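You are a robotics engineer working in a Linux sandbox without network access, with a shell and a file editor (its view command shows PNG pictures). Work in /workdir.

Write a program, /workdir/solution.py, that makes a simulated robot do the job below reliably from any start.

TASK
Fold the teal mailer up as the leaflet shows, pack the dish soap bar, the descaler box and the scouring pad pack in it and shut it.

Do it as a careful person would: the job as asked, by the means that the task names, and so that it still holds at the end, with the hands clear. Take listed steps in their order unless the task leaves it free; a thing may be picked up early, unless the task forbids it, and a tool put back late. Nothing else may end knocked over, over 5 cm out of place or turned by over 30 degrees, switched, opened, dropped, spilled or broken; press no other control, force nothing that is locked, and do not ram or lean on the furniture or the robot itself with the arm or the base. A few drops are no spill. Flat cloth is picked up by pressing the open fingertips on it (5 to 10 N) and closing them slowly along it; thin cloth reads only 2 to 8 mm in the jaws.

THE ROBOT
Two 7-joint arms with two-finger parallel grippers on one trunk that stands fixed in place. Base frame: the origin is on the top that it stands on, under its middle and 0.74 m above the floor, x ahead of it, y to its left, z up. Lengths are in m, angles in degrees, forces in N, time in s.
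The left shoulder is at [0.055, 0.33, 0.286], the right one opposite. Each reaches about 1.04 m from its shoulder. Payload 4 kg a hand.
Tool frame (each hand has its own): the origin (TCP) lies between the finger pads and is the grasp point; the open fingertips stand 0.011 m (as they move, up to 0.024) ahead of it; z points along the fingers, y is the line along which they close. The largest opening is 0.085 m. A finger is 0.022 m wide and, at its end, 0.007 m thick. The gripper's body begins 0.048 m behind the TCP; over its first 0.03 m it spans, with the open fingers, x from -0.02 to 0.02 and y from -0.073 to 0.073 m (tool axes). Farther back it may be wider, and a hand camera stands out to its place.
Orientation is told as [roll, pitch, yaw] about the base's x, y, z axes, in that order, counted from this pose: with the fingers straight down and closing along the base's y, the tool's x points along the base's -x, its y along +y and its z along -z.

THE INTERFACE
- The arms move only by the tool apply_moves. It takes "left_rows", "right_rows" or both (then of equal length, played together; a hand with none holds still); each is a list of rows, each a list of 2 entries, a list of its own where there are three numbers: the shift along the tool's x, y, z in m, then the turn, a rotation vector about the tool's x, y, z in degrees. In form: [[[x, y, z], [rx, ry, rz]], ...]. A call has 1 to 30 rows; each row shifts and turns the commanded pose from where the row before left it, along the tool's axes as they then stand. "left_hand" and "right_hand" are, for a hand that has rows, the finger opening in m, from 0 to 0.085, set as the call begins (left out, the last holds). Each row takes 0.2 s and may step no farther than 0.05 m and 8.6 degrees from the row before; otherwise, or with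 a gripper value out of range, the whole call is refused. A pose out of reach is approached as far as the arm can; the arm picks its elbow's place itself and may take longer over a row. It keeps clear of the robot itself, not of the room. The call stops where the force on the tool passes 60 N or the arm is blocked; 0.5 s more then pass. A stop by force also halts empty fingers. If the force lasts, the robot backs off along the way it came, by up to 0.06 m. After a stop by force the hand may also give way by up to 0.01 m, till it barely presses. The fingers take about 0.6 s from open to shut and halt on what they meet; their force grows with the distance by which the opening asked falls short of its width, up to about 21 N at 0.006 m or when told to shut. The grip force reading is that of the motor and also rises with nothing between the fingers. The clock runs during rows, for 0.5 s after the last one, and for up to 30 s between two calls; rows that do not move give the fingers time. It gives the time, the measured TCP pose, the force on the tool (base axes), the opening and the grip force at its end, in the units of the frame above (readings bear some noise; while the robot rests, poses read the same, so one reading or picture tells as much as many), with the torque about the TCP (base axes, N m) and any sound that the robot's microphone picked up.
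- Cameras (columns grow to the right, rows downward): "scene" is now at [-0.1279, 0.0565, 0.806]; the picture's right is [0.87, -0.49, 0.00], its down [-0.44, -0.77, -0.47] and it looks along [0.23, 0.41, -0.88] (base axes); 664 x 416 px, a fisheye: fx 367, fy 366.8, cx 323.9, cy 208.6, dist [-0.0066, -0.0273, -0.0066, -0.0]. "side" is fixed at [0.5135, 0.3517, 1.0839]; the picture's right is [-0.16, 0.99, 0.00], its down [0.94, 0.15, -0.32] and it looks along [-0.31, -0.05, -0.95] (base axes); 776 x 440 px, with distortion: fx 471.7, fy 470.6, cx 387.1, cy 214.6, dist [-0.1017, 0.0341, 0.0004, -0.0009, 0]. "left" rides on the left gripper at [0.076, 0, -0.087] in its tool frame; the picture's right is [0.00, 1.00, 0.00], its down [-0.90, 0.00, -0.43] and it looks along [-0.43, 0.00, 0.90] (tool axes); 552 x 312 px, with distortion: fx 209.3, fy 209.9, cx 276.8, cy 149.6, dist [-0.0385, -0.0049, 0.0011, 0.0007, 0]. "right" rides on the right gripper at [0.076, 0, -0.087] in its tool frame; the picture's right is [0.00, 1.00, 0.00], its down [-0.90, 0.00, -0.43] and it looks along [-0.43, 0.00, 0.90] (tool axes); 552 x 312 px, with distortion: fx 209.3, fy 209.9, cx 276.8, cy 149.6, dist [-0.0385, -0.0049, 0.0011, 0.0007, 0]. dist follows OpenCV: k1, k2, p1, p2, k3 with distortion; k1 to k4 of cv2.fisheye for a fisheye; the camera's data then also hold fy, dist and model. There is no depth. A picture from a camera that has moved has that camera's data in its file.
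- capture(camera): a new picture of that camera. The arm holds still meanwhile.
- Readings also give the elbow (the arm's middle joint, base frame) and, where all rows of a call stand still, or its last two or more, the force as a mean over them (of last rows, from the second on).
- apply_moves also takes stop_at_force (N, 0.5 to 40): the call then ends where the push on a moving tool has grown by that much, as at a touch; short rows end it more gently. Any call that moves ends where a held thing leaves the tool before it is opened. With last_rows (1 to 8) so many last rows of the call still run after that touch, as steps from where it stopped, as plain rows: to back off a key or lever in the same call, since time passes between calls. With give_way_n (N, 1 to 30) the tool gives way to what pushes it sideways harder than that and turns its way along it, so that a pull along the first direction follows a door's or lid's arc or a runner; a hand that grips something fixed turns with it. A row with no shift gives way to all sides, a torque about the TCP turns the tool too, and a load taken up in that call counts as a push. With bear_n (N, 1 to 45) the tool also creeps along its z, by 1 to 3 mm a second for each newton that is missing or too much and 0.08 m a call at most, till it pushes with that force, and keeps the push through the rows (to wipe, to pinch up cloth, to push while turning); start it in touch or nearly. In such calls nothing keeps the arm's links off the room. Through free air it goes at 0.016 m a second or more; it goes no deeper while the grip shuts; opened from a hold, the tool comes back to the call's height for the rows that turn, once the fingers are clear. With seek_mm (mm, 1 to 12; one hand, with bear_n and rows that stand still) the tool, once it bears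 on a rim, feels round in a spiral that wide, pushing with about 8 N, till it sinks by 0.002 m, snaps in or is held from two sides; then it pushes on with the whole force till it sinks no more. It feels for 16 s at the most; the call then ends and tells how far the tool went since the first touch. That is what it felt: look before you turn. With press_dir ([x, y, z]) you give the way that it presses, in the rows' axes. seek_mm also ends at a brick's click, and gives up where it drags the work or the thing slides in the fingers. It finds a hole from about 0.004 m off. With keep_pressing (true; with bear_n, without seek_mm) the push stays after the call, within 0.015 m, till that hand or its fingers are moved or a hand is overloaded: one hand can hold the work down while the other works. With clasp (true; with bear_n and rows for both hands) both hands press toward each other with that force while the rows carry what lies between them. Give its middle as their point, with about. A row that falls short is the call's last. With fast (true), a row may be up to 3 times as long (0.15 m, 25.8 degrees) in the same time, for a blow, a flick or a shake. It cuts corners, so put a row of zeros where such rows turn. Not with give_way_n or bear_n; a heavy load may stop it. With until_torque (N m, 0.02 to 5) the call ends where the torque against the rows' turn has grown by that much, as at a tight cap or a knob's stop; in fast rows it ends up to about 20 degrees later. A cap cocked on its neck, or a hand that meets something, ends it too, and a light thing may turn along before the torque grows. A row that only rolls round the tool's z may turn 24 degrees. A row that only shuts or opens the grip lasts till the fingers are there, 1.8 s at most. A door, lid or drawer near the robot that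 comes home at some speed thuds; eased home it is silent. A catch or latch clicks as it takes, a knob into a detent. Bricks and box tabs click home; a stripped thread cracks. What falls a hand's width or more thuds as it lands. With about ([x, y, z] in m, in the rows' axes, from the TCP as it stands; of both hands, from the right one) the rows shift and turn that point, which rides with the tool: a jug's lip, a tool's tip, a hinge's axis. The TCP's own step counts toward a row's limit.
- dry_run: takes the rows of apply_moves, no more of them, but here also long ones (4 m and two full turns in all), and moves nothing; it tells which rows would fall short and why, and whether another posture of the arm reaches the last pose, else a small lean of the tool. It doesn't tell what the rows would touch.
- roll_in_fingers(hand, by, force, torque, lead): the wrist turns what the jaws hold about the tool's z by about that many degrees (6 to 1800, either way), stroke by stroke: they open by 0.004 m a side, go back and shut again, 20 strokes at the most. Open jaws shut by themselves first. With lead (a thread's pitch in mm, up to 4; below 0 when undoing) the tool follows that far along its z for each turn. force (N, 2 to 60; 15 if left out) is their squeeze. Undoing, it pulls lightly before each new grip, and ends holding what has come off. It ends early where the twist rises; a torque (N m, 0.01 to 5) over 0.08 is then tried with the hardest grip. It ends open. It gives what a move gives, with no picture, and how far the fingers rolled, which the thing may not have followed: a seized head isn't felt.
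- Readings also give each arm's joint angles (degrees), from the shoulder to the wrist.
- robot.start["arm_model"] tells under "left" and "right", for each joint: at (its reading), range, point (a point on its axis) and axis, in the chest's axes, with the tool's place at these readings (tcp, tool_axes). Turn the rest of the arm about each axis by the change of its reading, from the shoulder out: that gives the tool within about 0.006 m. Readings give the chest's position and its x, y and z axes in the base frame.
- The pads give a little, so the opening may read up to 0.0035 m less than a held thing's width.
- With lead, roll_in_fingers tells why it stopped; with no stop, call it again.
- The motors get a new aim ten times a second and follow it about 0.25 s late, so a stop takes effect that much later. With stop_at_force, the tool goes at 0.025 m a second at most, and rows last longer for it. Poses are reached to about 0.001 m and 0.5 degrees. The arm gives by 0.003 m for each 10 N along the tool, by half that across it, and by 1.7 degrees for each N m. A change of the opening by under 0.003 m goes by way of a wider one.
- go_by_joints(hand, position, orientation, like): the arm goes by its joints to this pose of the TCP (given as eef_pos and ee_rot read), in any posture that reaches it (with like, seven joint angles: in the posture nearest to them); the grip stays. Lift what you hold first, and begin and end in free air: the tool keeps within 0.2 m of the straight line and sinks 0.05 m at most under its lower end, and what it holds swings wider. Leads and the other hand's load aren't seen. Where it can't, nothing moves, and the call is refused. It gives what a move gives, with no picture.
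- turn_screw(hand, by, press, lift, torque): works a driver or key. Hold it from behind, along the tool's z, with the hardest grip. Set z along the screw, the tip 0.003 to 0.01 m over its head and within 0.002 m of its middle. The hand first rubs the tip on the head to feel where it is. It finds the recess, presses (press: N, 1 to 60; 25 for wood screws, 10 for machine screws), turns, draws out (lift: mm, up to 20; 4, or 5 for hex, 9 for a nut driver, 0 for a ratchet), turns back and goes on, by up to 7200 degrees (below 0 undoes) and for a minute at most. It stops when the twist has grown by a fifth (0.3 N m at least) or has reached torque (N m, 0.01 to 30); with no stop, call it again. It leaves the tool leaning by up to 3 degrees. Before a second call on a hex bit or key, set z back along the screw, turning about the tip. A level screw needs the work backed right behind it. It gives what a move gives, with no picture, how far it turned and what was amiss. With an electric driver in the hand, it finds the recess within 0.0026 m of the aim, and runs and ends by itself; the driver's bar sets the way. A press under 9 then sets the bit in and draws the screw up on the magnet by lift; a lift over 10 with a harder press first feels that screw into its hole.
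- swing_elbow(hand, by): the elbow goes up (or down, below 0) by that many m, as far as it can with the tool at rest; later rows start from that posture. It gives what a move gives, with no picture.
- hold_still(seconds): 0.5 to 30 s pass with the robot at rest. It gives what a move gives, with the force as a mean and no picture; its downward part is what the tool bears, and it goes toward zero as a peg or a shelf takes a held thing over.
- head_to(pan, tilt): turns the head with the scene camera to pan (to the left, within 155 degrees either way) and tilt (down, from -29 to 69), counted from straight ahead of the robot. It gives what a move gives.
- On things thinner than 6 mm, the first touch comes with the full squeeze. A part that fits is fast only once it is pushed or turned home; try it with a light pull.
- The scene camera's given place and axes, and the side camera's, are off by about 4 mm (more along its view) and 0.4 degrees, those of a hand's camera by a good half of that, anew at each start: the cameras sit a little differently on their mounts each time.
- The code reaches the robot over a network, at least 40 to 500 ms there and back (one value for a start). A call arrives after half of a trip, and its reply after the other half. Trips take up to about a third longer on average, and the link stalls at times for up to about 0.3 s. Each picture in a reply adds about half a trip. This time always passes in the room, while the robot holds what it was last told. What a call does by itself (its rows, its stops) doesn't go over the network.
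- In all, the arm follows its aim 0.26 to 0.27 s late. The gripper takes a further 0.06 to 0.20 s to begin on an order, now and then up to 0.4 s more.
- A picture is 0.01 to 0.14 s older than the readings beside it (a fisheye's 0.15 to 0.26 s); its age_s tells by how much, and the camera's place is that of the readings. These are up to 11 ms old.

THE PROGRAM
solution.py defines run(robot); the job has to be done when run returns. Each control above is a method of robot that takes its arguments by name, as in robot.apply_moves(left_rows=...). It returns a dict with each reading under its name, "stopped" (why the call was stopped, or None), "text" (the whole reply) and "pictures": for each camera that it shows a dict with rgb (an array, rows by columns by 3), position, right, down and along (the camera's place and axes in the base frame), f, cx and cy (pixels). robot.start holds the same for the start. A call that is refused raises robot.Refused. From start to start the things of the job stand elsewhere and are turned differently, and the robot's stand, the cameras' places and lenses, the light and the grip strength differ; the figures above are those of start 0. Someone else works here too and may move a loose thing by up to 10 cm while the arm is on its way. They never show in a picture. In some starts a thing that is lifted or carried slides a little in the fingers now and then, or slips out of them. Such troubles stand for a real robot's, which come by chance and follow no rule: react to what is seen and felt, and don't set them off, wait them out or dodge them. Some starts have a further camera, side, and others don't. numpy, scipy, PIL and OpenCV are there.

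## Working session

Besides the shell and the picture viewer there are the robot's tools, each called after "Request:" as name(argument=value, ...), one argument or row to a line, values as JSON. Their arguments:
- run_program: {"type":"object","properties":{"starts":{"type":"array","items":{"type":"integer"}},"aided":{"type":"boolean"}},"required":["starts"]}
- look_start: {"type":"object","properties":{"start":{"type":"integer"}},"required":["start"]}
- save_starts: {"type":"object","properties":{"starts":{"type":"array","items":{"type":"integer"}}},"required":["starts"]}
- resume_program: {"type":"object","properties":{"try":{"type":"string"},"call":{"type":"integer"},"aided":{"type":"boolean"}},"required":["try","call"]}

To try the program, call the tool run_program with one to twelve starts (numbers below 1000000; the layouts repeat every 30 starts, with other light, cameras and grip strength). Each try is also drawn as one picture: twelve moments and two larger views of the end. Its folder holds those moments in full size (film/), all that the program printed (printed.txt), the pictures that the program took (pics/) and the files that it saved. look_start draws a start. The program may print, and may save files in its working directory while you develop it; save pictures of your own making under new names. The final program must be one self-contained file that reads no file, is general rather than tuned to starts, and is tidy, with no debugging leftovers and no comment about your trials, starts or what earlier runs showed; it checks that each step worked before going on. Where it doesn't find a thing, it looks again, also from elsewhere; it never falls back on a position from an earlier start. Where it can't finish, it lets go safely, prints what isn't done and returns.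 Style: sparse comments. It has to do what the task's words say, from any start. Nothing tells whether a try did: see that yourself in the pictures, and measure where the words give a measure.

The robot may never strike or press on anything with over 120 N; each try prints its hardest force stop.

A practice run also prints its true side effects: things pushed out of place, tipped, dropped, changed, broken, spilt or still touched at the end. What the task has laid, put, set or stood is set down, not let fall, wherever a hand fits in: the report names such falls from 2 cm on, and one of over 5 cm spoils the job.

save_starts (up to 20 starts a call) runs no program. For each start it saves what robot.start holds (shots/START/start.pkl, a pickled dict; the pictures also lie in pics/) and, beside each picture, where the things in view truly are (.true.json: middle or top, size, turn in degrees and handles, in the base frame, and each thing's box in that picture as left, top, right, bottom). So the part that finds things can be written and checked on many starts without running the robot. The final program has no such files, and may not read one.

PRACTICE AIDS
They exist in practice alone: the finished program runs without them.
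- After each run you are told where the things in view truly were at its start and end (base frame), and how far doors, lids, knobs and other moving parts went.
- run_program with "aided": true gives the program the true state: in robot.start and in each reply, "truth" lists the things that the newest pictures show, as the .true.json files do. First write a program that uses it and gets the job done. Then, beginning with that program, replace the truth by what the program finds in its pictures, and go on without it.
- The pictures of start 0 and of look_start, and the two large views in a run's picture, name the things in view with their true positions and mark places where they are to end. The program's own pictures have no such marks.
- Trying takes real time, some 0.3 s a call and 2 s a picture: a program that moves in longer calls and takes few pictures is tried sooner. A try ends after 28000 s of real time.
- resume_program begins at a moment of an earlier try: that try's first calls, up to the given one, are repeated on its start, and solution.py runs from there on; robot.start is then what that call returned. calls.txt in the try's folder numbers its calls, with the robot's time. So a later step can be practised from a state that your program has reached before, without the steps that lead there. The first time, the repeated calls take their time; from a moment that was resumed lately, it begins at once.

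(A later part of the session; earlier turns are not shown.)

Request:
run_program(
  starts=[166,167,168,169,170,171,172,173,174,175,176,177],
)

```text
start 166: the program ran to its end; ended at 1462 s after 882 calls; force stops 0; side effects: none; picture: runs/082_start166/film.png
truly, at the start (base frame, m): teal mailer middle [0.106, -0.12, 0.002], turned 50.0 degrees; dish soap bar middle [0.097, 0.098, 0.01], turned -8.0 degrees; teal mailer inside top [0.103, -0.117, 0.003], turned 50.0 degrees; descaler box middle [0.47, 0.266, 0.008], turned -131.0 degrees; scouring pad pack middle [0.292, 0.259, 0.008], turned 127.0 degrees; union nut middle [0.375, 0.007, 0.013], turned 47.0 degrees; teal mailer right front ear middle [0.246, -0.089, 0.002], turned to -0.0 degrees (shut 90.0, open 0.0); teal mailer right inner wall middle [0.241, 0.04, 0.002], turned to 0.0 degrees (shut 90.0, open 0.0); teal mailer right wall top middle [0.215, 0.01, 0.002], turned to 0.0 degrees (shut 90.0, open 0.0); teal mailer right outer wall middle [0.19, -0.02, 0.002], turned to -0.0 degrees (shut 90.0, open 0.0); teal mailer front wall middle [0.174, -0.177, 0.002], turned to -0.0 degrees (shut 90.0, open 0.0); teal mailer right back ear middle [0.112, 0.023, 0.002], turned to 0.0 degrees (shut 90.0, open 0.0)
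truly, at the end (base frame, m): teal mailer middle [0.234, -0.061, 0.002], turned -147.0 degrees; dish soap bar middle [0.237, -0.065, 0.012], turned 122.0 degrees; teal mailer inside top [0.236, -0.065, 0.003], turned -147.0 degrees; descaler box middle [0.235, -0.064, 0.028], turned 123.0 degrees; scouring pad pack middle [0.236, -0.063, 0.044], turned 123.0 degrees; teal mailer right wall top middle [0.158, -0.11, 0.075], turned to 80.9 degrees (shut 90.0, open 0.0); teal mailer lid middle [0.234, -0.062, 0.073], turned to 90.8 degrees (shut 90.0, open 0.0); teal mailer back wall middle [0.262, -0.105, 0.038], turned to 91.0 degrees (shut 90.0, open 0.0); teal mailer right lid wing middle [0.168, -0.107, 0.046], turned to 94.4 degrees (shut 90.0, open 0.0); teal mailer right back ear middle [0.174, -0.134, 0.036], turned to 89.5 degrees (shut 90.0, open 0.0); teal mailer left wall top middle [0.31, -0.012, 0.075], turned to 78.7 degrees (shut 90.0, open 0.0); teal mailer right inner wall middle [0.161, -0.108, 0.04], turned to 98.5 degrees (shut 90.0, open 0.0); teal mailer right outer wall middle [0.155, -0.112, 0.038], turned to 89.7 degrees (shut 90.0, open 0.0); teal mailer right front ear middle [0.142, -0.086, 0.037], turned to 89.5 degrees (shut 90.0, open 0.0); teal mailer left lid wing middle [0.302, -0.02, 0.046], turned to 94.2 degrees (shut 90.0, open 0.0); teal mailer left back ear middle [0.325, -0.036, 0.036], turned to 89.5 degrees (shut 90.0, open 0.0)
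truly, parts that move: teal mailer right front ear turns from 90 (shut) to 0 (open) degrees: -0 at the start, -30.2 to 157.2 on the way, 89.5 at the end; teal mailer right inner wall turns from 90 (shut) to 0 (open) degrees: 0 at the start, 0 to 110 on the way, 98.5 at the end; teal mailer right wall top turns from 90 (shut) to 0 (open) degrees: 0 at the start, 0 to 97.8 on the way, 80.9 at the end; teal mailer right outer wall turns from 90 (shut) to 0 (open) degrees: -0 at the start, -1.1 to 90.3 on the way, 89.7 at the end; teal mailer front wall turns from 90 (shut) to 0 (open) degrees: -0 at the start, -0 to 148 on the way, 89.3 at the end; teal mailer right back ear turns from 90 (shut) to 0 (open) degrees: 0 at the start, -6.6 to 162.9 on the way, 89.5 at the end; teal mailer back wall turns from 90 (shut) to 0 (open) degrees: -0 at the start, -0.4 to 146.2 on the way, 91 at the end; teal mailer right lid wing turns from 90 (shut) to 0 (open) degrees: -0 at the start, -0.9 to 168.7 on the way, 94.4 at the end

start 167: the program ran to its end; ended at 2029 s after 1182 calls; force stops 0; side effects: none; picture: runs/082_start167/film.png
truly, at the start (base frame, m): teal mailer middle [0.307, -0.368, 0.002], turned 79.0 degrees; dish soap bar middle [0.266, 0.182, 0.009], turned -126.0 degrees; teal mailer inside top [0.303, -0.367, 0.003], turned 79.0 degrees; descaler box middle [0.149, 0.18, 0.008], turned -142.0 degrees; scouring pad pack middle [0.121, -0.036, 0.008], turned -91.0 degrees; teal mailer left front ear middle [0.372, -0.495, 0.002], turned to -0.0 degrees (shut 90.0, open 0.0); teal mailer left inner wall middle [0.268, -0.573, 0.002], turned to 0.0 degrees (shut 90.0, open 0.0); teal mailer left wall top middle [0.276, -0.535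, 0.002], turned to 0.0 degrees (shut 90.0, open 0.0); teal mailer left outer wall middle [0.283, -0.496, 0.002], turned to -0.0 degrees (shut 90.0, open 0.0); union nut middle [0.36, 0.07, 0.013], turned 92.0 degrees; teal mailer front wall middle [0.395, -0.384, 0.002], turned to -0.0 degrees (shut 90.0, open 0.0); teal mailer right inner wall middle [0.346, -0.163, 0.002], turned to 0.0 degrees (shut 90.0, open 0.0); teal mailer left back ear middle [0.2, -0.463, 0.002], turned to 0.0 degrees (shut 90.0, open 0.0); teal mailer right wall top middle [0.339, -0.201, 0.002], turned to 0.0 degrees (shut 90.0, open 0.0); teal mailer right front ear middle [0.415, -0.273, 0.002], turned to -0.0 degrees (shut 90.0, open 0.0); teal mailer right outer wall middle [0.332, -0.24, 0.002], turned to -0.0 degrees (shut 90.0, open 0.0)
truly, at the end (base frame, m): teal mailer middle [0.306, -0.219, 0.002], turned -168.0 degrees; dish soap bar middle [0.296, -0.217, 0.012], turned 104.0 degrees; teal mailer inside top [0.307, -0.223, 0.003], turned -168.0 degrees; descaler box middle [0.296, -0.218, 0.028], turned 102.0 degrees; scouring pad pack middle [0.297, -0.216, 0.044], turned 103.0 degrees; teal mailer tuck flap middle [0.299, -0.186, 0.152], turned to 74.5 degrees (shut 90.0, open 0.0); teal mailer lid middle [0.311, -0.243, 0.118], turned to 30.6 degrees (shut 90.0, open 0.0); teal mailer right lid wing middle [0.228, -0.238, 0.103], turned to 93.4 degrees (shut 90.0, open 0.0); teal mailer right wall top middle [0.218, -0.238, 0.075], turned to 84.2 degrees (shut 90.0, open 0.0); teal mailer left lid wing middle [0.385, -0.205, 0.103], turned to 92.7 degrees (shut 90.0, open 0.0); teal mailer right back ear middle [0.223, -0.266, 0.036], turned to 89.5 degrees (shut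 90.0, open 0.0); teal mailer back wall middle [0.316, -0.27, 0.038], turned to 91.0 degrees (shut 90.0, open 0.0); teal mailer right inner wall middle [0.221, -0.237, 0.039], turned to 95.2 degrees (shut 90.0, open 0.0); teal mailer right outer wall middle [0.214, -0.238, 0.038], turned to 89.7 degrees (shut 90.0, open 0.0); teal mailer left wall top middle [0.394, -0.201, 0.075], turned to 83.2 degrees (shut 90.0, open 0.0); teal mailer right front ear middle [0.212, -0.21, 0.036], turned to 89.5 degrees (shut 90.0, open 0.0)
truly, parts that move: teal mailer left front ear turns from 90 (shut) to 0 (open) degrees: -0 at the start, -31.8 to 156 on the way, 89.5 at the end; teal mailer left inner wall turns from 90 (shut) to 0 (open) degrees: 0 at the start, 0 to 123.2 on the way, 96.2 at the end; teal mailer left wall top turns from 90 (shut) to 0 (open) degrees: 0 at the start, 0 to 86.1 on the way, 83.2 at the end; teal mailer left outer wall turns from 90 (shut) to 0 (open) degrees: -0 at the start, -3 to 90.3 on the way, 89.7 at the end; teal mailer front wall turns from 90 (shut) to 0 (open) degrees: -0 at the start, -0 to 148.5 on the way, 91 at the end; teal mailer right inner wall turns from 90 (shut) to 0 (open) degrees: 0 at the start, 0 to 111.3 on the way, 95.2 at the end; teal mailer left back ear turns from 90 (shut) to 0 (open) degrees: 0 at the start, -20.3 to 146.9 on the way, 89.5 at the end; teal mailer right wall top turns from 90 (shut) to 0 (open) degrees: 0 at the start, 0 to 98.1 on the way, 84.2 at the end
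packing the dish soap bar: the fingers did not get hold of the dish soap bar
shutting the lid: it failed again and again
Not done: shutting the lid and the steps after it.

start 168: the program ran to its end; ended at 1453 s after 789 calls; force stops 0; side effects: none; picture: runs/082_start168/film.png
truly, at the start (base frame, m): teal mailer middle [0.283, -0.284, 0.002], turned 101.0 degrees; dish soap bar middle [0.165, 0.195, 0.009], turned -26.0 degrees; teal mailer inside top [0.279, -0.284, 0.003], turned 101.0 degrees; descaler box middle [0.338, 0.188, 0.008], turned 160.0 degrees; scouring pad pack middle [0.287, 0.065, 0.008], turned -80.0 degrees; union nut middle [0.36, 0.07, 0.013], turned 92.0 degrees; teal mailer left front ear middle [0.39, -0.379, 0.002], turned to -0.0 degrees (shut 90.0, open 0.0); teal mailer front wall middle [0.37, -0.267, 0.002], turned to -0.0 degrees (shut 90.0, open 0.0); teal mailer left outer wall middle [0.307, -0.411, 0.002], turned to -0.0 degrees (shut 90.0, open 0.0); teal mailer right front ear middle [0.348, -0.156, 0.002], turned to -0.0 degrees (shut 90.0, open 0.0); teal mailer left wall top middle [0.314, -0.451, 0.002], turned to 0.0 degrees (shut 90.0, open 0.0); teal mailer right inner wall middle [0.245, -0.078, 0.002], turned to 0.0 degrees (shut 90.0, open 0.0); teal mailer left inner wall middle [0.321, -0.489, 0.002], turned to 0.0 degrees (shut 90.0, open 0.0); teal mailer right wall top middle [0.252, -0.117, 0.002], turned to 0.0 degrees (shut 90.0, open 0.0); teal mailer right outer wall middle [0.259, -0.156, 0.002], turned to -0.0 degrees (shut 90.0, open 0.0); teal mailer left back ear middle [0.217, -0.411, 0.002], turned to 0.0 degrees (shut 90.0, open 0.0)
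truly, at the end (base frame, m): teal mailer middle [0.291, -0.221, 0.002], turned -1.0 degrees; dish soap bar middle [0.293, -0.215, 0.012], turned -90.0 degrees; teal mailer inside top [0.291, -0.217, 0.003], turned -1.0 degrees; scouring pad pack middle [0.291, -0.215, 0.044], turned -91.0 degrees; teal mailer right wall top middle [0.381, -0.222, 0.075], turned to 78.6 degrees (shut 90.0, open 0.0); teal mailer lid middle [0.291, -0.22, 0.072], turned to 91.7 degrees (shut 90.0, open 0.0); teal mailer back wall middle [0.291, -0.169, 0.038], turned to 90.7 degrees (shut 90.0, open 0.0); teal mailer right lid wing middle [0.371, -0.219, 0.045], turned to 93.7 degrees (shut 90.0, open 0.0); teal mailer right back ear middle [0.381, -0.193, 0.036], turned to 89.5 degrees (shut 90.0, open 0.0); teal mailer right inner wall middle [0.377, -0.222, 0.04], turned to 100.7 degrees (shut 90.0, open 0.0); teal mailer right outer wall middle [0.384, -0.222, 0.038], turned to 89.7 degrees (shut 90.0, open 0.0); teal mailer left wall top middle [0.201, -0.219, 0.075], turned to 80.7 degrees (shut 90.0, open 0.0); teal mailer right front ear middle [0.38, -0.251, 0.037], turned to 89.5 degrees (shut 90.0, open 0.0); teal mailer left lid wing middle [0.211, -0.217, 0.045], turned to 93.8 degrees (shut 90.0, open 0.0); teal mailer tuck flap middle [0.29, -0.27, 0.037], turned to 87.9 degrees (shut 90.0, open 0.0); teal mailer front wall middle [0.29, -0.273, 0.038], turned to 89.6 degrees (shut 90.0, open 0.0)
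truly, parts that move: teal mailer left front ear turns from 90 (shut) to 0 (open) degrees: -0 at the start, -31.6 to 157.2 on the way, 89.5 at the end; teal mailer front wall turns from 90 (shut) to 0 (open) degrees: -0 at the start, -0 to 148.4 on the way, 89.6 at the end; teal mailer left outer wall turns from 90 (shut) to 0 (open) degrees: -0 at the start, -6.2 to 90.1 on the way, 89.7 at the end; teal mailer right front ear turns from 90 (shut) to 0 (open) degrees: -0 at the start, -31.6 to 156.9 on the way, 89.5 at the end; teal mailer left wall top turns from 90 (shut) to 0 (open) degrees: 0 at the start, 0 to 98.1 on the way, 80.7 at the end; teal mailer right inner wall turns from 90 (shut) to 0 (open) degrees: 0 at the start, 0 to 111.4 on the way, 100.7 at the end; teal mailer left inner wall turns from 90 (shut) to 0 (open) degrees: 0 at the start, 0 to 109.5 on the way, 98.7 at the end; teal mailer right wall top turns from 90 (shut) to 0 (open) degrees: 0 at the start, 0 to 80.2 on the way, 78.6 at the end

start 169: the program ran to its end; ended at 1542 s after 890 calls; force stops 0; side effects: none; picture: runs/082_start169/film.png
truly, at the start (base frame, m): teal mailer middle [0.218, -0.295, 0.002], turned 102.0 degrees; dish soap bar middle [0.022, 0.173, 0.009], turned 93.0 degrees; teal mailer inside top [0.215, -0.295, 0.003], turned 102.0 degrees; descaler box middle [0.234, 0.261, 0.008], turned -163.0 degrees; scouring pad pack middle [0.142, 0.171, 0.008], turned 172.0 degrees; teal mailer left front ear middle [0.328, -0.386, 0.002], turned to -0.0 degrees (shut 90.0, open 0.0); teal mailer front wall middle [0.305, -0.276, 0.002], turned to -0.0 degrees (shut 90.0, open 0.0); teal mailer left outer wall middle [0.246, -0.422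, 0.002], turned to -0.0 degrees (shut 90.0, open 0.0); teal mailer left wall top middle [0.255, -0.46, 0.002], turned to 0.0 degrees (shut 90.0, open 0.0); teal mailer left inner wall middle [0.263, -0.499, 0.002], turned to 0.0 degrees (shut 90.0, open 0.0); teal mailer right front ear middle [0.28, -0.165, 0.002], turned to -0.0 degrees (shut 90.0, open 0.0); union nut middle [0.31, 0.17, 0.013], turned 92.0 degrees; teal mailer left back ear middle [0.157, -0.424, 0.002], turned to 0.0 degrees (shut 90.0, open 0.0)
truly, at the end (base frame, m): teal mailer middle [0.288, -0.224, 0.002], turned 2.0 degrees; dish soap bar middle [0.288, -0.217, 0.012], turned -88.0 degrees; teal mailer inside top [0.288, -0.22, 0.003], turned 2.0 degrees; descaler box middle [0.287, -0.221, 0.028], turned 92.0 degrees; scouring pad pack middle [0.288, -0.22, 0.044], turned 95.0 degrees; teal mailer right wall top middle [0.378, -0.221, 0.075], turned to 78.9 degrees (shut 90.0, open 0.0); teal mailer lid middle [0.288, -0.223, 0.073], turned to 91.6 degrees (shut 90.0, open 0.0); teal mailer right lid wing middle [0.369, -0.218, 0.046], turned to 92.5 degrees (shut 90.0, open 0.0); teal mailer back wall middle [0.286, -0.172, 0.038], turned to 90.5 degrees (shut 90.0, open 0.0); teal mailer right back ear middle [0.377, -0.192, 0.036], turned to 89.5 degrees (shut 90.0, open 0.0); teal mailer right inner wall middle [0.375, -0.221, 0.04], turned to 100.4 degrees (shut 90.0, open 0.0); teal mailer right outer wall middle [0.382, -0.221, 0.038], turned to 89.7 degrees (shut 90.0, open 0.0); teal mailer left wall top middle [0.198, -0.228, 0.075], turned to 80.4 degrees (shut 90.0, open 0.0); teal mailer right front ear middle [0.38, -0.25, 0.037], turned to 89.5 degrees (shut 90.0,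 open 0.0); teal mailer left lid wing middle [0.209, -0.225, 0.046], turned to 95.3 degrees (shut 90.0, open 0.0); teal mailer tuck flap middle [0.29, -0.274, 0.038], turned to 88.0 degrees (shut 90.0, open 0.0)
truly, parts that move: teal mailer left front ear turns from 90 (shut) to 0 (open) degrees: -0 at the start, -28.8 to 156.4 on the way, 89.5 at the end; teal mailer front wall turns from 90 (shut) to 0 (open) degrees: -0 at the start, -0 to 147.7 on the way, 89.8 at the end; teal mailer left outer wall turns from 90 (shut) to 0 (open) degrees: -0 at the start, -3.7 to 90.3 on the way, 89.7 at the end; teal mailer left wall top turns from 90 (shut) to 0 (open) degrees: 0 at the start, 0 to 98.1 on the way, 80.4 at the end; teal mailer left inner wall turns from 90 (shut) to 0 (open) degrees: 0 at the start, 0 to 104 on the way, 99 at the end; teal mailer right front ear turns from 90 (shut) to 0 (open) degrees: -0 at the start, -28.8 to 155.1 on the way, 89.5 at the end; teal mailer left back ear turns from 90 (shut) to 0 (open) degrees: 0 at the start, -20.7 to 160.8 on the way, 89.4 at the end; teal mailer right outer wall turns from 90 (shut) to 0 (open) degrees: -0 at the start, -0.2 to 90.3 on the way, 89.7 at the end

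start 170: the program ran to its end; ended at 1679 s after 822 calls; force stops 0; side effects: none; picture: runs/082_start170/film.png
truly, at the start (base frame, m): teal mailer middle [0.253, -0.019, 0.002], turned 93.0 degrees; dish soap bar middle [0.254, 0.475, 0.009], turned 57.0 degrees; teal mailer inside top [0.249, -0.02, 0.003], turned 93.0 degrees; descaler box middle [-0.003, 0.202, 0.008], turned 38.0 degrees; scouring pad pack middle [0.221, 0.384, 0.008], turned -179.0 degrees; teal mailer right front ear middle [0.335, 0.098, 0.002], turned to -0.0 degrees (shut 90.0, open 0.0); teal mailer front wall middle [0.342, -0.015, 0.002], turned to -0.0 degrees (shut 90.0, open 0.0); teal mailer right outer wall middle [0.247, 0.11, 0.002], turned to -0.0 degrees (shut 90.0, open 0.0); teal mailer right wall top middle [0.245, 0.15, 0.002], turned to 0.0 degrees (shut 90.0, open 0.0); teal mailer right inner wall middle [0.243, 0.189, 0.002], turned to 0.0 degrees (shut 90.0, open 0.0); teal mailer left front ear middle [0.346, -0.128, 0.002], turned to -0.0 degrees (shut 90.0, open 0.0); teal mailer right back ear middle [0.16, 0.089, 0.002], turned to 0.0 degrees (shut 90.0, open 0.0); teal mailer back wall middle [0.164, -0.024, 0.002], turned to -0.0 degrees (shut 90.0, open 0.0); teal mailer left outer wall middle [0.26, -0.149, 0.002], turned to -0.0 degrees (shut 90.0, open 0.0); union nut middle [0.31, 0.32, 0.013], turned 92.0 degrees; teal mailer left wall top middle [0.262, -0.189, 0.002], turned to 0.0 degrees (shut 90.0, open 0.0)
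truly, at the end (base frame, m): teal mailer middle [0.294, -0.173, 0.002], turned -138.0 degrees; dish soap bar middle [0.294, -0.178, 0.012], turned -49.0 degrees; teal mailer inside top [0.296, -0.176, 0.003], turned -138.0 degrees; descaler box middle [0.295, -0.176, 0.028], turned -48.0 degrees; scouring pad pack middle [0.296, -0.177, 0.044], turned -48.0 degrees; teal mailer right wall top middle [0.226, -0.233, 0.075], turned to 86.6 degrees (shut 90.0, open 0.0); teal mailer lid middle [0.294, -0.173, 0.072], turned to 91.2 degrees (shut 90.0, open 0.0); teal mailer back wall middle [0.328, -0.211, 0.038], turned to 91.0 degrees (shut 90.0, open 0.0); teal mailer right lid wing middle [0.236, -0.228, 0.046], turned to 95.0 degrees (shut 90.0, open 0.0); teal mailer right back ear middle [0.246, -0.254, 0.036], turned to 89.5 degrees (shut 90.0, open 0.0); teal mailer right inner wall middle [0.229, -0.231, 0.039], turned to 92.9 degrees (shut 90.0, open 0.0); teal mailer right outer wall middle [0.224, -0.235, 0.038], turned to 89.6 degrees (shut 90.0, open 0.0); teal mailer left wall top middle [0.361, -0.113, 0.075], turned to 80.8 degrees (shut 90.0, open 0.0); teal mailer right front ear middle [0.207, -0.211, 0.037], turned to 89.5 degrees (shut 90.0, open 0.0); teal mailer left lid wing middle [0.354, -0.121, 0.046], turned to 95.4 degrees (shut 90.0, open 0.0); teal mailer tuck flap middle [0.26, -0.136, 0.037], turned to 88.4 degrees (shut 90.0, open 0.0)
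truly, parts that move: teal mailer right front ear turns from 90 (shut) to 0 (open) degrees: -0 at the start, -27.9 to 156.5 on the way, 89.5 at the end; teal mailer front wall turns from 90 (shut) to 0 (open) degrees: -0 at the start, -0 to 147.4 on the way, 89.3 at the end; teal mailer right outer wall turns from 90 (shut) to 0 (open) degrees: -0 at the start, -0 to 90.1 on the way, 89.6 at the end; teal mailer right wall top turns from 90 (shut) to 0 (open) degrees: 0 at the start, 0 to 88.6 on the way, 86.6 at the end; teal mailer right inner wall turns from 90 (shut) to 0 (open) degrees: 0 at the start, 0 to 113.5 on the way, 92.9 at the end; teal mailer left front ear turns from 90 (shut) to 0 (open) degrees: -0 at the start, -27.9 to 155.7 on the way, 89.5 at the end; teal mailer right back ear turns from 90 (shut) to 0 (open) degrees: 0 at the start, -21 to 149.5 on the way, 89.5 at the end; teal mailer back wall turns from 90 (shut) to 0 (open) degrees: -0 at the start, -0 to 146 on the way, 91 at the end

start 171: the program ran to its end; ended at 1618 s after 954 calls; force stops 0; side effects: none; picture: runs/082_start171/film.png
truly, at the start (base frame, m): teal mailer middle [0.26, -0.245, 0.002], turned 99.0 degrees; dish soap bar middle [0.245, 0.291, 0.009], turned 48.0 degrees; teal mailer inside top [0.256, -0.245, 0.003], turned 99.0 degrees; descaler box middle [0.269, 0.174, 0.008], turned 153.0 degrees; scouring pad pack middle [0.101, -0.006, 0.008], turned -87.0 degrees; teal mailer left front ear middle [0.365, -0.342, 0.002], turned to -0.0 degrees (shut 90.0, open 0.0); union nut middle [0.36, 0.07, 0.013], turned 92.0 degrees; teal mailer front wall middle [0.348, -0.23, 0.002], turned to -0.0 degrees (shut 90.0, open 0.0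); teal mailer left outer wall middle [0.282, -0.373, 0.002], turned to -0.0 degrees (shut 90.0, open 0.0); teal mailer left wall top middle [0.288, -0.412, 0.002], turned to 0.0 degrees (shut 90.0, open 0.0); teal mailer left inner wall middle [0.295, -0.451, 0.002], turned to 0.0 degrees (shut 90.0, open 0.0); teal mailer right front ear middle [0.328, -0.118, 0.002], turned to -0.0 degrees (shut 90.0, open 0.0); teal mailer left back ear middle [0.193, -0.371, 0.002], turned to 0.0 degrees (shut 90.0, open 0.0); teal mailer right inner wall middle [0.226, -0.038, 0.002], turned to 0.0 degrees (shut 90.0, open 0.0); teal mailer back wall middle [0.172, -0.259, 0.002], turned to -0.0 degrees (shut 90.0, open 0.0); teal mailer right wall top middle [0.233, -0.077, 0.002], turned to 0.0 degrees (shut 90.0, open 0.0)
truly, at the end (base frame, m): teal mailer middle [0.289, -0.224, 0.002], turned 4.0 degrees; dish soap bar middle [0.293, -0.219, 0.012], turned 95.0 degrees; teal mailer inside top [0.289, -0.22, 0.003], turned 4.0 degrees; descaler box middle [0.286, -0.221, 0.028], turned -86.0 degrees; scouring pad pack middle [0.286, -0.219, 0.044], turned -86.0 degrees; teal mailer right wall top middle [0.379, -0.218, 0.075], turned to 78.0 degrees (shut 90.0, open 0.0); teal mailer lid middle [0.289, -0.223, 0.072], turned to 92.1 degrees (shut 90.0, open 0.0); teal mailer right lid wing middle [0.369, -0.216, 0.045], turned to 94.6 degrees (shut 90.0, open 0.0); teal mailer back wall middle [0.286, -0.172, 0.038], turned to 90.5 degrees (shut 90.0, open 0.0); teal mailer right back ear middle [0.377, -0.19, 0.036], turned to 89.5 degrees (shut 90.0, open 0.0); teal mailer right inner wall middle [0.375, -0.219, 0.04], turned to 101.3 degrees (shut 90.0, open 0.0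); teal mailer right outer wall middle [0.382, -0.218, 0.038], turned to 89.7 degrees (shut 90.0, open 0.0); teal mailer left wall top middle [0.199, -0.23, 0.074], turned to 91.1 degrees (shut 90.0, open 0.0); teal mailer right front ear middle [0.381, -0.248, 0.037], turned to 89.5 degrees (shut 90.0, open 0.0); teal mailer left lid wing middle [0.211, -0.226, 0.046], turned to 98.9 degrees (shut 90.0, open 0.0); teal mailer tuck flap middle [0.292, -0.274, 0.037], turned to 87.5 degrees (shut 90.0, open 0.0)
truly, parts that move: teal mailer left front ear turns from 90 (shut) to 0 (open) degrees: -0 at the start, -28.9 to 156.9 on the way, 89.5 at the end; teal mailer front wall turns from 90 (shut) to 0 (open) degrees: -0 at the start, -0 to 147.7 on the way, 89.9 at the end; teal mailer left outer wall turns from 90 (shut) to 0 (open) degrees: -0 at the start, -5.3 to 90.1 on the way, 89.6 at the end; teal mailer left wall top turns from 90 (shut) to 0 (open) degrees: 0 at the start, 0 to 98 on the way, 91.1 at the end; teal mailer left inner wall turns from 90 (shut) to 0 (open) degrees: 0 at the start, 0 to 106.8 on the way, 88.4 at the end; teal mailer right front ear turns from 90 (shut) to 0 (open) degrees: -0 at the start, -28.9 to 155.7 on the way, 89.5 at the end; teal mailer left back ear turns from 90 (shut) to 0 (open) degrees: 0 at the start, -20.8 to 162.6 on the way, 89.4 at the end; teal mailer right inner wall turns from 90 (shut) to 0 (open) degrees: 0 at the start, -0.2 to 122.2 on the way, 101.3 at the end
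packing the descaler box: stopped in row 9 (left hand): the held thing left the tool; the commanded pose is now the measured one
packing the descaler box: the fingers did not get hold of the descaler box

start 172: the program ran to its end; ended at 1769 s after 823 calls; force stops 0; side effects: none; picture: runs/082_start172/film.png
truly, at the start (base frame, m): teal mailer middle [0.251, -0.236, 0.002], turned 54.0 degrees; dish soap bar middle [0.164, 0.266, 0.009], turned 45.0 degrees; teal mailer inside top [0.248, -0.233, 0.003], turned 54.0 degrees; descaler box middle [0.298, 0.195, 0.008], turned -177.0 degrees; scouring pad pack middle [0.111, 0.104, 0.008], turned -36.0 degrees; teal mailer right front ear middle [0.389, -0.196, 0.002], turned to -0.0 degrees (shut 90.0, open 0.0); union nut middle [0.36, 0.07, 0.013], turned 92.0 degrees; teal mailer front wall middle [0.323, -0.288, 0.002], turned to -0.0 degrees (shut 90.0, open 0.0); teal mailer right outer wall middle [0.328, -0.131, 0.002], turned to -0.0 degrees (shut 90.0, open 0.0); teal mailer right wall top middle [0.352, -0.099, 0.002], turned to 0.0 degrees (shut 90.0, open 0.0); teal mailer right inner wall middle [0.375, -0.067, 0.002], turned to 0.0 degrees (shut 90.0, open 0.0); teal mailer left front ear middle [0.255, -0.379, 0.002], turned to -0.0 degrees (shut 90.0, open 0.0); teal mailer right back ear middle [0.248, -0.093, 0.002], turned to 0.0 degrees (shut 90.0, open 0.0); teal mailer back wall middle [0.179, -0.183, 0.002], turned to -0.0 degrees (shut 90.0, open 0.0); teal mailer left outer wall middle [0.175, -0.34, 0.002], turned to -0.0 degrees (shut 90.0, open 0.0); teal mailer right lid wing middle [0.174, -0.044, 0.002], turned to 0.0 degrees (shut 90.0, open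 0.0)
truly, at the end (base frame, m): teal mailer middle [0.317, -0.214, 0.002], turned -3.0 degrees; dish soap bar middle [0.319, -0.207, 0.012], turned 89.0 degrees; teal mailer inside top [0.317, -0.21, 0.003], turned -3.0 degrees; descaler box middle [0.319, -0.211, 0.028], turned -93.0 degrees; scouring pad pack middle [0.319, -0.21, 0.044], turned -92.0 degrees; teal mailer right wall top middle [0.407, -0.219, 0.075], turned to 79.8 degrees (shut 90.0, open 0.0); teal mailer lid middle [0.317, -0.214, 0.073], turned to 90.2 degrees (shut 90.0, open 0.0); teal mailer back wall middle [0.32, -0.162, 0.038], turned to 91.0 degrees (shut 90.0, open 0.0); teal mailer right lid wing middle [0.396, -0.217, 0.047], turned to 95.8 degrees (shut 90.0, open 0.0); teal mailer right back ear middle [0.408, -0.19, 0.036], turned to 89.5 degrees (shut 90.0, open 0.0); teal mailer right inner wall middle [0.403, -0.219, 0.04], turned to 99.5 degrees (shut 90.0, open 0.0); teal mailer right outer wall middle [0.41, -0.219, 0.038], turned to 89.7 degrees (shut 90.0, open 0.0); teal mailer left wall top middle [0.227, -0.209, 0.075], turned to 80.7 degrees (shut 90.0, open 0.0); teal mailer right front ear middle [0.405, -0.249, 0.037], turned to 89.5 degrees (shut 90.0, open 0.0); teal mailer left lid wing middle [0.237, -0.208, 0.047], turned to 94.9 degrees (shut 90.0, open 0.0); teal mailer tuck flap middle [0.314, -0.264, 0.039], turned to 89.5 degrees (shut 90.0, open 0.0)
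truly, parts that move: teal mailer right front ear turns from 90 (shut) to 0 (open) degrees: -0 at the start, -28.2 to 158.6 on the way, 89.5 at the end; teal mailer front wall turns from 90 (shut) to 0 (open) degrees: -0 at the start, -0 to 147.5 on the way, 89.3 at the end; teal mailer right outer wall turns from 90 (shut) to 0 (open) degrees: -0 at the start, -0.1 to 90 on the way, 89.7 at the end; teal mailer right wall top turns from 90 (shut) to 0 (open) degrees: 0 at the start, 0 to 80.7 on the way, 79.8 at the end; teal mailer right inner wall turns from 90 (shut) to 0 (open) degrees: 0 at the start, 0 to 111.7 on the way, 99.5 at the end; teal mailer left front ear turns from 90 (shut) to 0 (open) degrees: -0 at the start, -28.2 to 157.8 on the way, 89.5 at the end; teal mailer right back ear turns from 90 (shut) to 0 (open) degrees: 0 at the start, -21.3 to 149.8 on the way, 89.5 at the end; teal mailer back wall turns from 90 (shut) to 0 (open) degrees: -0 at the start, -0 to 146.1 on the way, 91 at the end
packing the scouring pad pack: no free way for the right arm

start 173: the program ran to its end; ended at 1599 s after 789 calls; force stops 0; side effects: none; picture: runs/082_start173/film.png
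truly, at the start (base frame, m): teal mailer middle [0.255, -0.343, 0.002], turned 57.0 degrees; dish soap bar middle [0.226, 0.392, 0.009], turned 136.0 degrees; teal mailer inside top [0.251, -0.34, 0.003], turned 57.0 degrees; descaler box middle [0.104, 0.167, 0.008], turned 104.0 degrees; scouring pad pack middle [0.228, -0.029, 0.008], turned -127.0 degrees; teal mailer front wall middle [0.329, -0.391, 0.002], turned to -0.0 degrees (shut 90.0, open 0.0); teal mailer right front ear middle [0.39, -0.295, 0.002], turned to -0.0 degrees (shut 90.0, open 0.0); teal mailer left front ear middle [0.266, -0.485, 0.002], turned to -0.0 degrees (shut 90.0, open 0.0); teal mailer right inner wall middle [0.369, -0.167, 0.002], turned to 0.0 degrees (shut 90.0, open 0.0); teal mailer right outer wall middle [0.326, -0.233, 0.002], turned to -0.0 degrees (shut 90.0, open 0.0); union nut middle [0.31, 0.12, 0.013], turned 92.0 degrees; teal mailer left outer wall middle [0.184, -0.452, 0.002], turned to -0.0 degrees (shut 90.0, open 0.0); teal mailer right wall top middle [0.347, -0.2, 0.002], turned to 0.0 degrees (shut 90.0, open 0.0); teal mailer left wall top middle [0.162, -0.485, 0.002], turned to 0.0 degrees (shut 90.0, open 0.0); teal mailer back wall middle [0.18, -0.294, 0.002], turned to -0.0 degrees (shut 90.0, open 0.0); teal mailer left inner wall middle [0.141, -0.518, 0.002], turned to 0.0 degrees (shut 90.0, open 0.0)
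truly, at the end (base frame, m): teal mailer middle [0.288, -0.232, 0.002], turned -3.0 degrees; dish soap bar middle [0.285, -0.228, 0.012], turned 88.0 degrees; teal mailer inside top [0.288, -0.228, 0.003], turned -3.0 degrees; descaler box middle [0.285, -0.228, 0.028], turned 87.0 degrees; scouring pad pack middle [0.288, -0.227, 0.044], turned 88.0 degrees; teal mailer right wall top middle [0.378, -0.236, 0.075], turned to 78.4 degrees (shut 90.0, open 0.0); teal mailer lid middle [0.288, -0.231, 0.072], turned to 92.1 degrees (shut 90.0, open 0.0); teal mailer back wall middle [0.29, -0.179, 0.038], turned to 90.4 degrees (shut 90.0, open 0.0); teal mailer right lid wing middle [0.368, -0.232, 0.046], turned to 94.5 degrees (shut 90.0, open 0.0); teal mailer right back ear middle [0.379, -0.207, 0.036], turned to 89.5 degrees (shut 90.0, open 0.0); teal mailer right inner wall middle [0.374, -0.236, 0.04], turned to 100.9 degrees (shut 90.0, open 0.0); teal mailer right outer wall middle [0.381, -0.236, 0.038], turned to 89.7 degrees (shut 90.0, open 0.0); teal mailer left wall top middle [0.198, -0.228, 0.075], turned to 81.9 degrees (shut 90.0, open 0.0); teal mailer right front ear middle [0.377, -0.265, 0.037], turned to 89.5 degrees (shut 90.0, open 0.0); teal mailer tuck flap middle [0.286, -0.281, 0.037], turned to 87.5 degrees (shut 90.0, open 0.0); teal mailer front wall middle [0.286, -0.284, 0.038], turned to 90.0 degrees (shut 90.0, open 0.0)
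truly, parts that move: teal mailer front wall turns from 90 (shut) to 0 (open) degrees: -0 at the start, -0 to 148.4 on the way, 90 at the end; teal mailer right front ear turns from 90 (shut) to 0 (open) degrees: -0 at the start, -32.1 to 156.5 on the way, 89.5 at the end; teal mailer left front ear turns from 90 (shut) to 0 (open) degrees: -0 at the start, -32.1 to 155.6 on the way, 89.5 at the end; teal mailer right inner wall turns from 90 (shut) to 0 (open) degrees: 0 at the start, 0 to 113.8 on the way, 100.9 at the end; teal mailer right outer wall turns from 90 (shut) to 0 (open) degrees: -0 at the start, -0 to 90 on the way, 89.7 at the end; teal mailer left outer wall turns from 90 (shut) to 0 (open) degrees: -0 at the start, -5.2 to 90.3 on the way, 89.7 at the end; teal mailer right wall top turns from 90 (shut) to 0 (open) degrees: 0 at the start, 0 to 80.2 on the way, 78.4 at the end; teal mailer left wall top turns from 90 (shut) to 0 (open) degrees: 0 at the start, -0.1 to 98.2 on the way, 81.9 at the end

start 174: the program ran to its end; ended at 1494 s after 798 calls; force stops 0; side effects: none; picture: runs/082_start174/film.png
truly, at the start (base frame, m): teal mailer middle [0.206, -0.15, 0.002], turned 108.0 degrees; dish soap bar middle [0.008, 0.476, 0.009], turned 107.0 degrees; teal mailer inside top [0.202, -0.151, 0.003], turned 108.0 degrees; descaler box middle [0.205, 0.62, 0.008], turned -66.0 degrees; scouring pad pack middle [0.096, 0.174, 0.008], turned 172.0 degrees; teal mailer right front ear middle [0.254, -0.015, 0.002], turned to -0.0 degrees (shut 90.0, open 0.0); teal mailer front wall middle [0.29, -0.122, 0.002], turned to -0.0 degrees (shut 90.0, open 0.0); teal mailer right wall top middle [0.153, 0.012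, 0.002], turned to 0.0 degrees (shut 90.0, open 0.0); teal mailer right outer wall middle [0.165, -0.026, 0.002], turned to -0.0 degrees (shut 90.0, open 0.0); union nut middle [0.31, 0.32, 0.013], turned 92.0 degrees; teal mailer right inner wall middle [0.14, 0.049, 0.002], turned to 0.0 degrees (shut 90.0, open 0.0); teal mailer left front ear middle [0.325, -0.23, 0.002], turned to -0.0 degrees (shut 90.0, open 0.0); teal mailer right back ear middle [0.087, -0.07, 0.002], turned to 0.0 degrees (shut 90.0, open 0.0)
truly, at the end (base frame, m): teal mailer middle [0.289, -0.152, 0.002], turned -135.0 degrees; dish soap bar middle [0.291, -0.159, 0.012], turned -44.0 degrees; teal mailer inside top [0.292, -0.155, 0.003], turned -135.0 degrees; descaler box middle [0.292, -0.153, 0.028], turned 135.0 degrees; scouring pad pack middle [0.29, -0.158, 0.044], turned 136.0 degrees; teal mailer right wall top middle [0.226, -0.216, 0.075], turned to 84.1 degrees (shut 90.0, open 0.0); teal mailer lid middle [0.29, -0.152, 0.072], turned to 91.3 degrees (shut 90.0, open 0.0); teal mailer right lid wing middle [0.235, -0.21, 0.046], turned to 94.8 degrees (shut 90.0, open 0.0); teal mailer back wall middle [0.326, -0.188, 0.038], turned to 91.0 degrees (shut 90.0, open 0.0); teal mailer right back ear middle [0.246, -0.236, 0.036], turned to 89.5 degrees (shut 90.0, open 0.0); teal mailer right inner wall middle [0.229, -0.213, 0.039], turned to 95.3 degrees (shut 90.0, open 0.0); teal mailer right outer wall middle [0.224, -0.218, 0.038], turned to 89.7 degrees (shut 90.0, open 0.0); teal mailer left wall top middle [0.353, -0.088, 0.075], turned to 83.0 degrees (shut 90.0, open 0.0); teal mailer right front ear middle [0.205, -0.195, 0.037], turned to 89.5 degrees (shut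 90.0, open 0.0); teal mailer left lid wing middle [0.347, -0.097, 0.046], turned to 94.3 degrees (shut 90.0, open 0.0); teal mailer tuck flap middle [0.254, -0.117, 0.037], turned to 88.4 degrees (shut 90.0, open 0.0)
truly, parts that move: teal mailer right front ear turns from 90 (shut) to 0 (open) degrees: -0 at the start, -28.9 to 159 on the way, 89.5 at the end; teal mailer front wall turns from 90 (shut) to 0 (open) degrees: -0 at the start, -0 to 147.7 on the way, 89.3 at the end; teal mailer right wall top turns from 90 (shut) to 0 (open) degrees: 0 at the start, 0 to 86 on the way, 84.1 at the end; teal mailer right outer wall turns from 90 (shut) to 0 (open) degrees: -0 at the start, -0.1 to 90 on the way, 89.7 at the end; teal mailer right inner wall turns from 90 (shut) to 0 (open) degrees: 0 at the start, 0 to 113 on the way, 95.3 at the end; teal mailer left front ear turns from 90 (shut) to 0 (open) degrees: -0 at the start, -28.9 to 156.2 on the way, 89.5 at the end; teal mailer right back ear turns from 90 (shut) to 0 (open) degrees: 0 at the start, -21.2 to 150.7 on the way, 89.5 at the end; teal mailer left outer wall turns from 90 (shut) to 0 (open) degrees: -0 at the start, -6.1 to 89.9 on the way, 89.7 at the end

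start 175: the program ran to its end; ended at 1472 s after 804 calls; force stops 0; side effects: none; picture: runs/082_start175/film.png
truly, at the start (base frame, m): teal mailer middle [0.202, -0.039, 0.002], turned 139.0 degrees; dish soap bar middle [0.092, 0.584, 0.009], turned 5.0 degrees; teal mailer inside top [0.2, -0.042, 0.003], turned 139.0 degrees; descaler box middle [0.225, 0.489, 0.008], turned -155.0 degrees; scouring pad pack middle [0.084, 0.233, 0.008], turned -173.0 degrees; teal mailer left front ear middle [0.345, -0.046, 0.002], turned to -0.0 degrees (shut 90.0, open 0.0); teal mailer front wall middle [0.26, 0.028, 0.002], turned to -0.0 degrees (shut 90.0, open 0.0); teal mailer left outer wall middle [0.301, -0.124, 0.002], turned to -0.0 degrees (shut 90.0, open 0.0); teal mailer right front ear middle [0.173, 0.101, 0.002], turned to -0.0 degrees (shut 90.0, open 0.0); teal mailer left wall top middle [0.332, -0.15, 0.002], turned to 0.0 degrees (shut 90.0, open 0.0); teal mailer left inner wall middle [0.361, -0.175, 0.002], turned to 0.0 degrees (shut 90.0, open 0.0); union nut middle [0.31, 0.32, 0.013], turned 92.0 degrees; teal mailer right outer wall middle [0.104, 0.045, 0.002], turned to -0.0 degrees (shut 90.0, open 0.0); teal mailer left back ear middle [0.232, -0.18, 0.002], turned to 0.0 degrees (shut 90.0, open 0.0); teal mailer back wall middle [0.145, -0.107, 0.002], turned to -0.0 degrees (shut 90.0, open 0.0); teal mailer right wall top middle [0.073, 0.071, 0.002], turned to 0.0 degrees (shut 90.0, open 0.0)
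truly, at the end (base frame, m): teal mailer middle [0.278, -0.143, 0.002], turned -137.0 degrees; dish soap bar middle [0.282, -0.146, 0.012], turned 132.0 degrees; teal mailer inside top [0.281, -0.146, 0.003], turned -137.0 degrees; descaler box middle [0.28, -0.145, 0.028], turned -47.0 degrees; scouring pad pack middle [0.279, -0.147, 0.044], turned 133.0 degrees; teal mailer right wall top middle [0.212, -0.205, 0.075], turned to 88.3 degrees (shut 90.0, open 0.0); teal mailer lid middle [0.278, -0.143, 0.073], turned to 91.1 degrees (shut 90.0, open 0.0); teal mailer back wall middle [0.313, -0.181, 0.038], turned to 91.0 degrees (shut 90.0, open 0.0); teal mailer right lid wing middle [0.221, -0.199, 0.046], turned to 94.8 degrees (shut 90.0, open 0.0); teal mailer right back ear middle [0.231, -0.225, 0.036], turned to 89.5 degrees (shut 90.0, open 0.0); teal mailer right inner wall middle [0.215, -0.202, 0.039], turned to 91.1 degrees (shut 90.0, open 0.0); teal mailer right outer wall middle [0.209, -0.207, 0.038], turned to 89.6 degrees (shut 90.0, open 0.0); teal mailer left wall top middle [0.344, -0.082, 0.075], turned to 82.5 degrees (shut 90.0, open 0.0); teal mailer right front ear middle [0.192, -0.183, 0.037], turned to 89.5 degrees (shut 90.0, open 0.0); teal mailer left lid wing middle [0.338, -0.09, 0.046], turned to 94.1 degrees (shut 90.0, open 0.0); teal mailer tuck flap middle [0.244, -0.107, 0.038], turned to 88.5 degrees (shut 90.0, open 0.0)
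truly, parts that move: teal mailer left front ear turns from 90 (shut) to 0 (open) degrees: -0 at the start, -30.6 to 157.4 on the way, 89.5 at the end; teal mailer front wall turns from 90 (shut) to 0 (open) degrees: -0 at the start, -0 to 148.1 on the way, 89.3 at the end; teal mailer left outer wall turns from 90 (shut) to 0 (open) degrees: -0 at the start, -7.2 to 90 on the way, 89.7 at the end; teal mailer right front ear turns from 90 (shut) to 0 (open) degrees: -0 at the start, -30.6 to 156.8 on the way, 89.5 at the end; teal mailer left wall top turns from 90 (shut) to 0 (open) degrees: 0 at the start, 0 to 98 on the way, 82.5 at the end; teal mailer left inner wall turns from 90 (shut) to 0 (open) degrees: 0 at the start, 0 to 108.2 on the way, 96.9 at the end; teal mailer right outer wall turns from 90 (shut) to 0 (open) degrees: -0 at the start, -0 to 90.3 on the way, 89.6 at the end; teal mailer left back ear turns from 90 (shut) to 0 (open) degrees: 0 at the start, -21 to 160.5 on the way, 89.4 at the end

start 176: the program ran to its end; ended at 1521 s after 822 calls; force stops 0; side effects: none; picture: runs/082_start176/film.png
truly, at the start (base frame, m): teal mailer middle [0.258, -0.312, 0.002], turned 117.0 degrees; dish soap bar middle [0.238, 0.13, 0.009], turned 102.0 degrees; teal mailer inside top [0.255, -0.314, 0.003], turned 117.0 degrees; descaler box middle [0.283, 0.277, 0.008], turned -48.0 degrees; scouring pad pack middle [0.007, 0.231, 0.008], turned -176.0 degrees; teal mailer left front ear middle [0.387, -0.375, 0.002], turned to -0.0 degrees (shut 90.0, open 0.0); union nut middle [0.31, 0.12, 0.013], turned 92.0 degrees; teal mailer left wall top middle [0.334, -0.464, 0.002], turned to 0.0 degrees (shut 90.0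, open 0.0); teal mailer left inner wall middle [0.352, -0.499, 0.002], turned to 0.0 degrees (shut 90.0, open 0.0); teal mailer front wall middle [0.338, -0.273, 0.002], turned to -0.0 degrees (shut 90.0, open 0.0); teal mailer left outer wall middle [0.317, -0.429, 0.002], turned to -0.0 degrees (shut 90.0, open 0.0); teal mailer left back ear middle [0.231, -0.453, 0.002], turned to 0.0 degrees (shut 90.0, open 0.0); teal mailer right front ear middle [0.286, -0.172, 0.002], turned to -0.0 degrees (shut 90.0, open 0.0); teal mailer back wall middle [0.179, -0.352, 0.002], turned to -0.0 degrees (shut 90.0, open 0.0)
truly, at the end (base frame, m): teal mailer middle [0.291, -0.223, 0.002], turned -1.0 degrees; dish soap bar middle [0.292, -0.215, 0.012], turned -92.0 degrees; teal mailer inside top [0.291, -0.219, 0.003], turned -1.0 degrees; descaler box middle [0.287, -0.22, 0.028], turned -91.0 degrees; scouring pad pack middle [0.287, -0.22, 0.044], turned 88.0 degrees; teal mailer right wall top middle [0.381, -0.226, 0.075], turned to 78.7 degrees (shut 90.0, open 0.0); teal mailer lid middle [0.291, -0.223, 0.072], turned to 91.4 degrees (shut 90.0, open 0.0); teal mailer back wall middle [0.292, -0.172, 0.038], turned to 91.0 degrees (shut 90.0, open 0.0); teal mailer right lid wing middle [0.37, -0.223, 0.046], turned to 95.0 degrees (shut 90.0, open 0.0); teal mailer right back ear middle [0.381, -0.197, 0.036], turned to 89.5 degrees (shut 90.0, open 0.0); teal mailer right inner wall middle [0.377, -0.226, 0.04], turned to 100.6 degrees (shut 90.0, open 0.0); teal mailer right outer wall middle [0.384, -0.226, 0.038], turned to 89.7 degrees (shut 90.0, open 0.0); teal mailer left wall top middle [0.2, -0.221, 0.075], turned to 79.9 degrees (shut 90.0, open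 0.0); teal mailer right front ear middle [0.38, -0.255, 0.037], turned to 89.5 degrees (shut 90.0, open 0.0); teal mailer left lid wing middle [0.21, -0.219, 0.045], turned to 93.5 degrees (shut 90.0, open 0.0); teal mailer tuck flap middle [0.289, -0.273, 0.037], turned to 88.2 degrees (shut 90.0, open 0.0)
truly, parts that move: teal mailer left front ear turns from 90 (shut) to 0 (open) degrees: -0 at the start, -28.4 to 154.8 on the way, 89.5 at the end; teal mailer left wall top turns from 90 (shut) to 0 (open) degrees: 0 at the start, 0 to 98.2 on the way, 79.9 at the end; teal mailer left inner wall turns from 90 (shut) to 0 (open) degrees: 0 at the start, 0 to 105.1 on the way, 99.4 at the end; teal mailer front wall turns from 90 (shut) to 0 (open) degrees: -0 at the start, -0 to 147.6 on the way, 89.3 at the end; teal mailer left outer wall turns from 90 (shut) to 0 (open) degrees: -0 at the start, -6 to 90.3 on the way, 89.7 at the end; teal mailer left back ear turns from 90 (shut) to 0 (open) degrees: 0 at the start, -21.5 to 158.5 on the way, 89.4 at the end; teal mailer right front ear turns from 90 (shut) to 0 (open) degrees: -0 at the start, -28.4 to 157.1 on the way, 89.5 at the end; teal mailer back wall turns from 90 (shut) to 0 (open) degrees: -0 at the start, -0 to 146.2 on the way, 91 at the end
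folding the ears in: the mailer is not in sight

start 177: the program ran to its end; ended at 1561 s after 915 calls; force stops 0; side effects: none; picture: runs/082_start177/film.png
truly, at the start (base frame, m): teal mailer middle [0.263, -0.261, 0.002], turned 113.0 degrees; dish soap bar middle [0.314, 0.228, 0.009], turned 26.0 degrees; teal mailer inside top [0.26, -0.262, 0.003], turned 113.0 degrees; descaler box middle [0.155, 0.209, 0.008], turned 157.0 degrees; scouring pad pack middle [0.193, 0.086, 0.008], turned -6.0 degrees; union nut middle [0.36, 0.07, 0.013], turned 92.0 degrees; teal mailer left front ear middle [0.388, -0.331, 0.002], turned to -0.0 degrees (shut 90.0, open 0.0); teal mailer left wall top middle [0.33, -0.417, 0.002], turned to 0.0 degrees (shut 90.0, open 0.0); teal mailer left outer wall middle [0.314, -0.38, 0.002], turned to -0.0 degrees (shut 90.0, open 0.0); teal mailer left inner wall middle [0.345, -0.453, 0.002], turned to 0.0 degrees (shut 90.0, open 0.0); teal mailer front wall middle [0.345, -0.226, 0.002], turned to -0.0 degrees (shut 90.0, open 0.0); teal mailer right front ear middle [0.3, -0.122, 0.002], turned to -0.0 degrees (shut 90.0, open 0.0); teal mailer left back ear middle [0.227, -0.399, 0.002], turned to 0.0 degrees (shut 90.0, open 0.0); teal mailer right inner wall middle [0.182, -0.068, 0.002], turned to 0.0 degrees (shut 90.0, open 0.0); teal mailer back wall middle [0.181, -0.296, 0.002], turned to -0.0 degrees (shut 90.0, open 0.0); teal mailer right wall top middle [0.197, -0.104, 0.002], turned to 0.0 degrees (shut 90.0, open 0.0)
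truly, at the end (base frame, m): teal mailer middle [0.299, -0.214, 0.002], turned 0.0 degrees; dish soap bar middle [0.3, -0.208, 0.012], turned 90.0 degrees; teal mailer inside top [0.299, -0.21, 0.003], turned 0.0 degrees; descaler box middle [0.304, -0.212, 0.028], turned 90.0 degrees; scouring pad pack middle [0.3, -0.21, 0.044], turned 90.0 degrees; teal mailer right wall top middle [0.39, -0.214, 0.075], turned to 83.3 degrees (shut 90.0, open 0.0); teal mailer lid middle [0.299, -0.214, 0.073], turned to 91.2 degrees (shut 90.0, open 0.0); teal mailer right lid wing middle [0.379, -0.212, 0.046], turned to 94.0 degrees (shut 90.0, open 0.0); teal mailer back wall middle [0.299, -0.163, 0.038], turned to 91.0 degrees (shut 90.0, open 0.0); teal mailer right back ear middle [0.389, -0.186, 0.036], turned to 89.5 degrees (shut 90.0, open 0.0); teal mailer right inner wall middle [0.386, -0.214, 0.039], turned to 96.1 degrees (shut 90.0, open 0.0); teal mailer right outer wall middle [0.393, -0.214, 0.038], turned to 89.7 degrees (shut 90.0, open 0.0); teal mailer left wall top middle [0.209, -0.215, 0.074], turned to 93.4 degrees (shut 90.0, open 0.0); teal mailer right front ear middle [0.39, -0.244, 0.037], turned to 89.5 degrees (shut 90.0, open 0.0); teal mailer left lid wing middle [0.219, -0.213, 0.046], turned to 93.9 degrees (shut 90.0, open 0.0); teal mailer tuck flap middle [0.3, -0.264, 0.038], turned to 88.5 degrees (shut 90.0, open 0.0)
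truly, parts that move: teal mailer left front ear turns from 90 (shut) to 0 (open) degrees: -0 at the start, -30.6 to 155.3 on the way, 89.5 at the end; teal mailer left wall top turns from 90 (shut) to 0 (open) degrees: 0 at the start, 0 to 98.2 on the way, 93.4 at the end; teal mailer left outer wall turns from 90 (shut) to 0 (open) degrees: -0 at the start, -10.3 to 90.3 on the way, 89.6 at the end; teal mailer left inner wall turns from 90 (shut) to 0 (open) degrees: 0 at the start, 0 to 100.9 on the way, 86 at the end; teal mailer front wall turns from 90 (shut) to 0 (open) degrees: -0 at the start, -0 to 148.1 on the way, 89.3 at the end; teal mailer right front ear turns from 90 (shut) to 0 (open) degrees: -0 at the start, -30.6 to 157.5 on the way, 89.5 at the end; teal mailer left back ear turns from 90 (shut) to 0 (open) degrees: 0 at the start, -21.4 to 161.6 on the way, 89.4 at the end; teal mailer right inner wall turns from 90 (shut) to 0 (open) degrees: 0 at the start, 0 to 119.7 on the way, 96.1 at the end
folding the ears in: the mailer is not in sight
packing the scouring pad pack: stopped in row 30 (left hand): the held thing left the tool; the commanded pose is now the measured one
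```

```bash
cd /workdir; export OMP_NUM_THREADS=1 OPENBLAS_NUM_THREADS=1; cp solution.py solution082.py.bak; rm -rf src080; cp -r src src082; ls runs/082_start167/pics | grep png | sort -n | awk -F_ '$1>760 && $1<1130' | sed 's/.png//;s/_scene/s/;s/_left/l/;s/_right/r/' | tr '\n' ' '
```

```text
763s 764l 765r 770s 771l 772r 793s 794l 795r 802s 803l 804r 820r 825s 826l 827r 834s 835l 836r 842s 843l 844r 860r 865s 866l 867r 874s 875l 876r 882s 883l 884r 900r 905s 906l 907r 914s 915l 916r 922s 923l 924r 939r 944s 945l 946r 952s 953l 954r 960s 961l 962r 977r 982s 983l 984r 990s 991l 992r 998s 999l 1000r 1017r 1022s 1023l 1024r 1030s 1031l 1032r 1038s 1039l 1040r 1055r 1060s 1061l 1062r 1068s 1069l 1070r 1076s 1077l 1078r 1093r 1098s 1099l 1100r 1106s 1107l 1108r 1114s 1115l 1116r 
```

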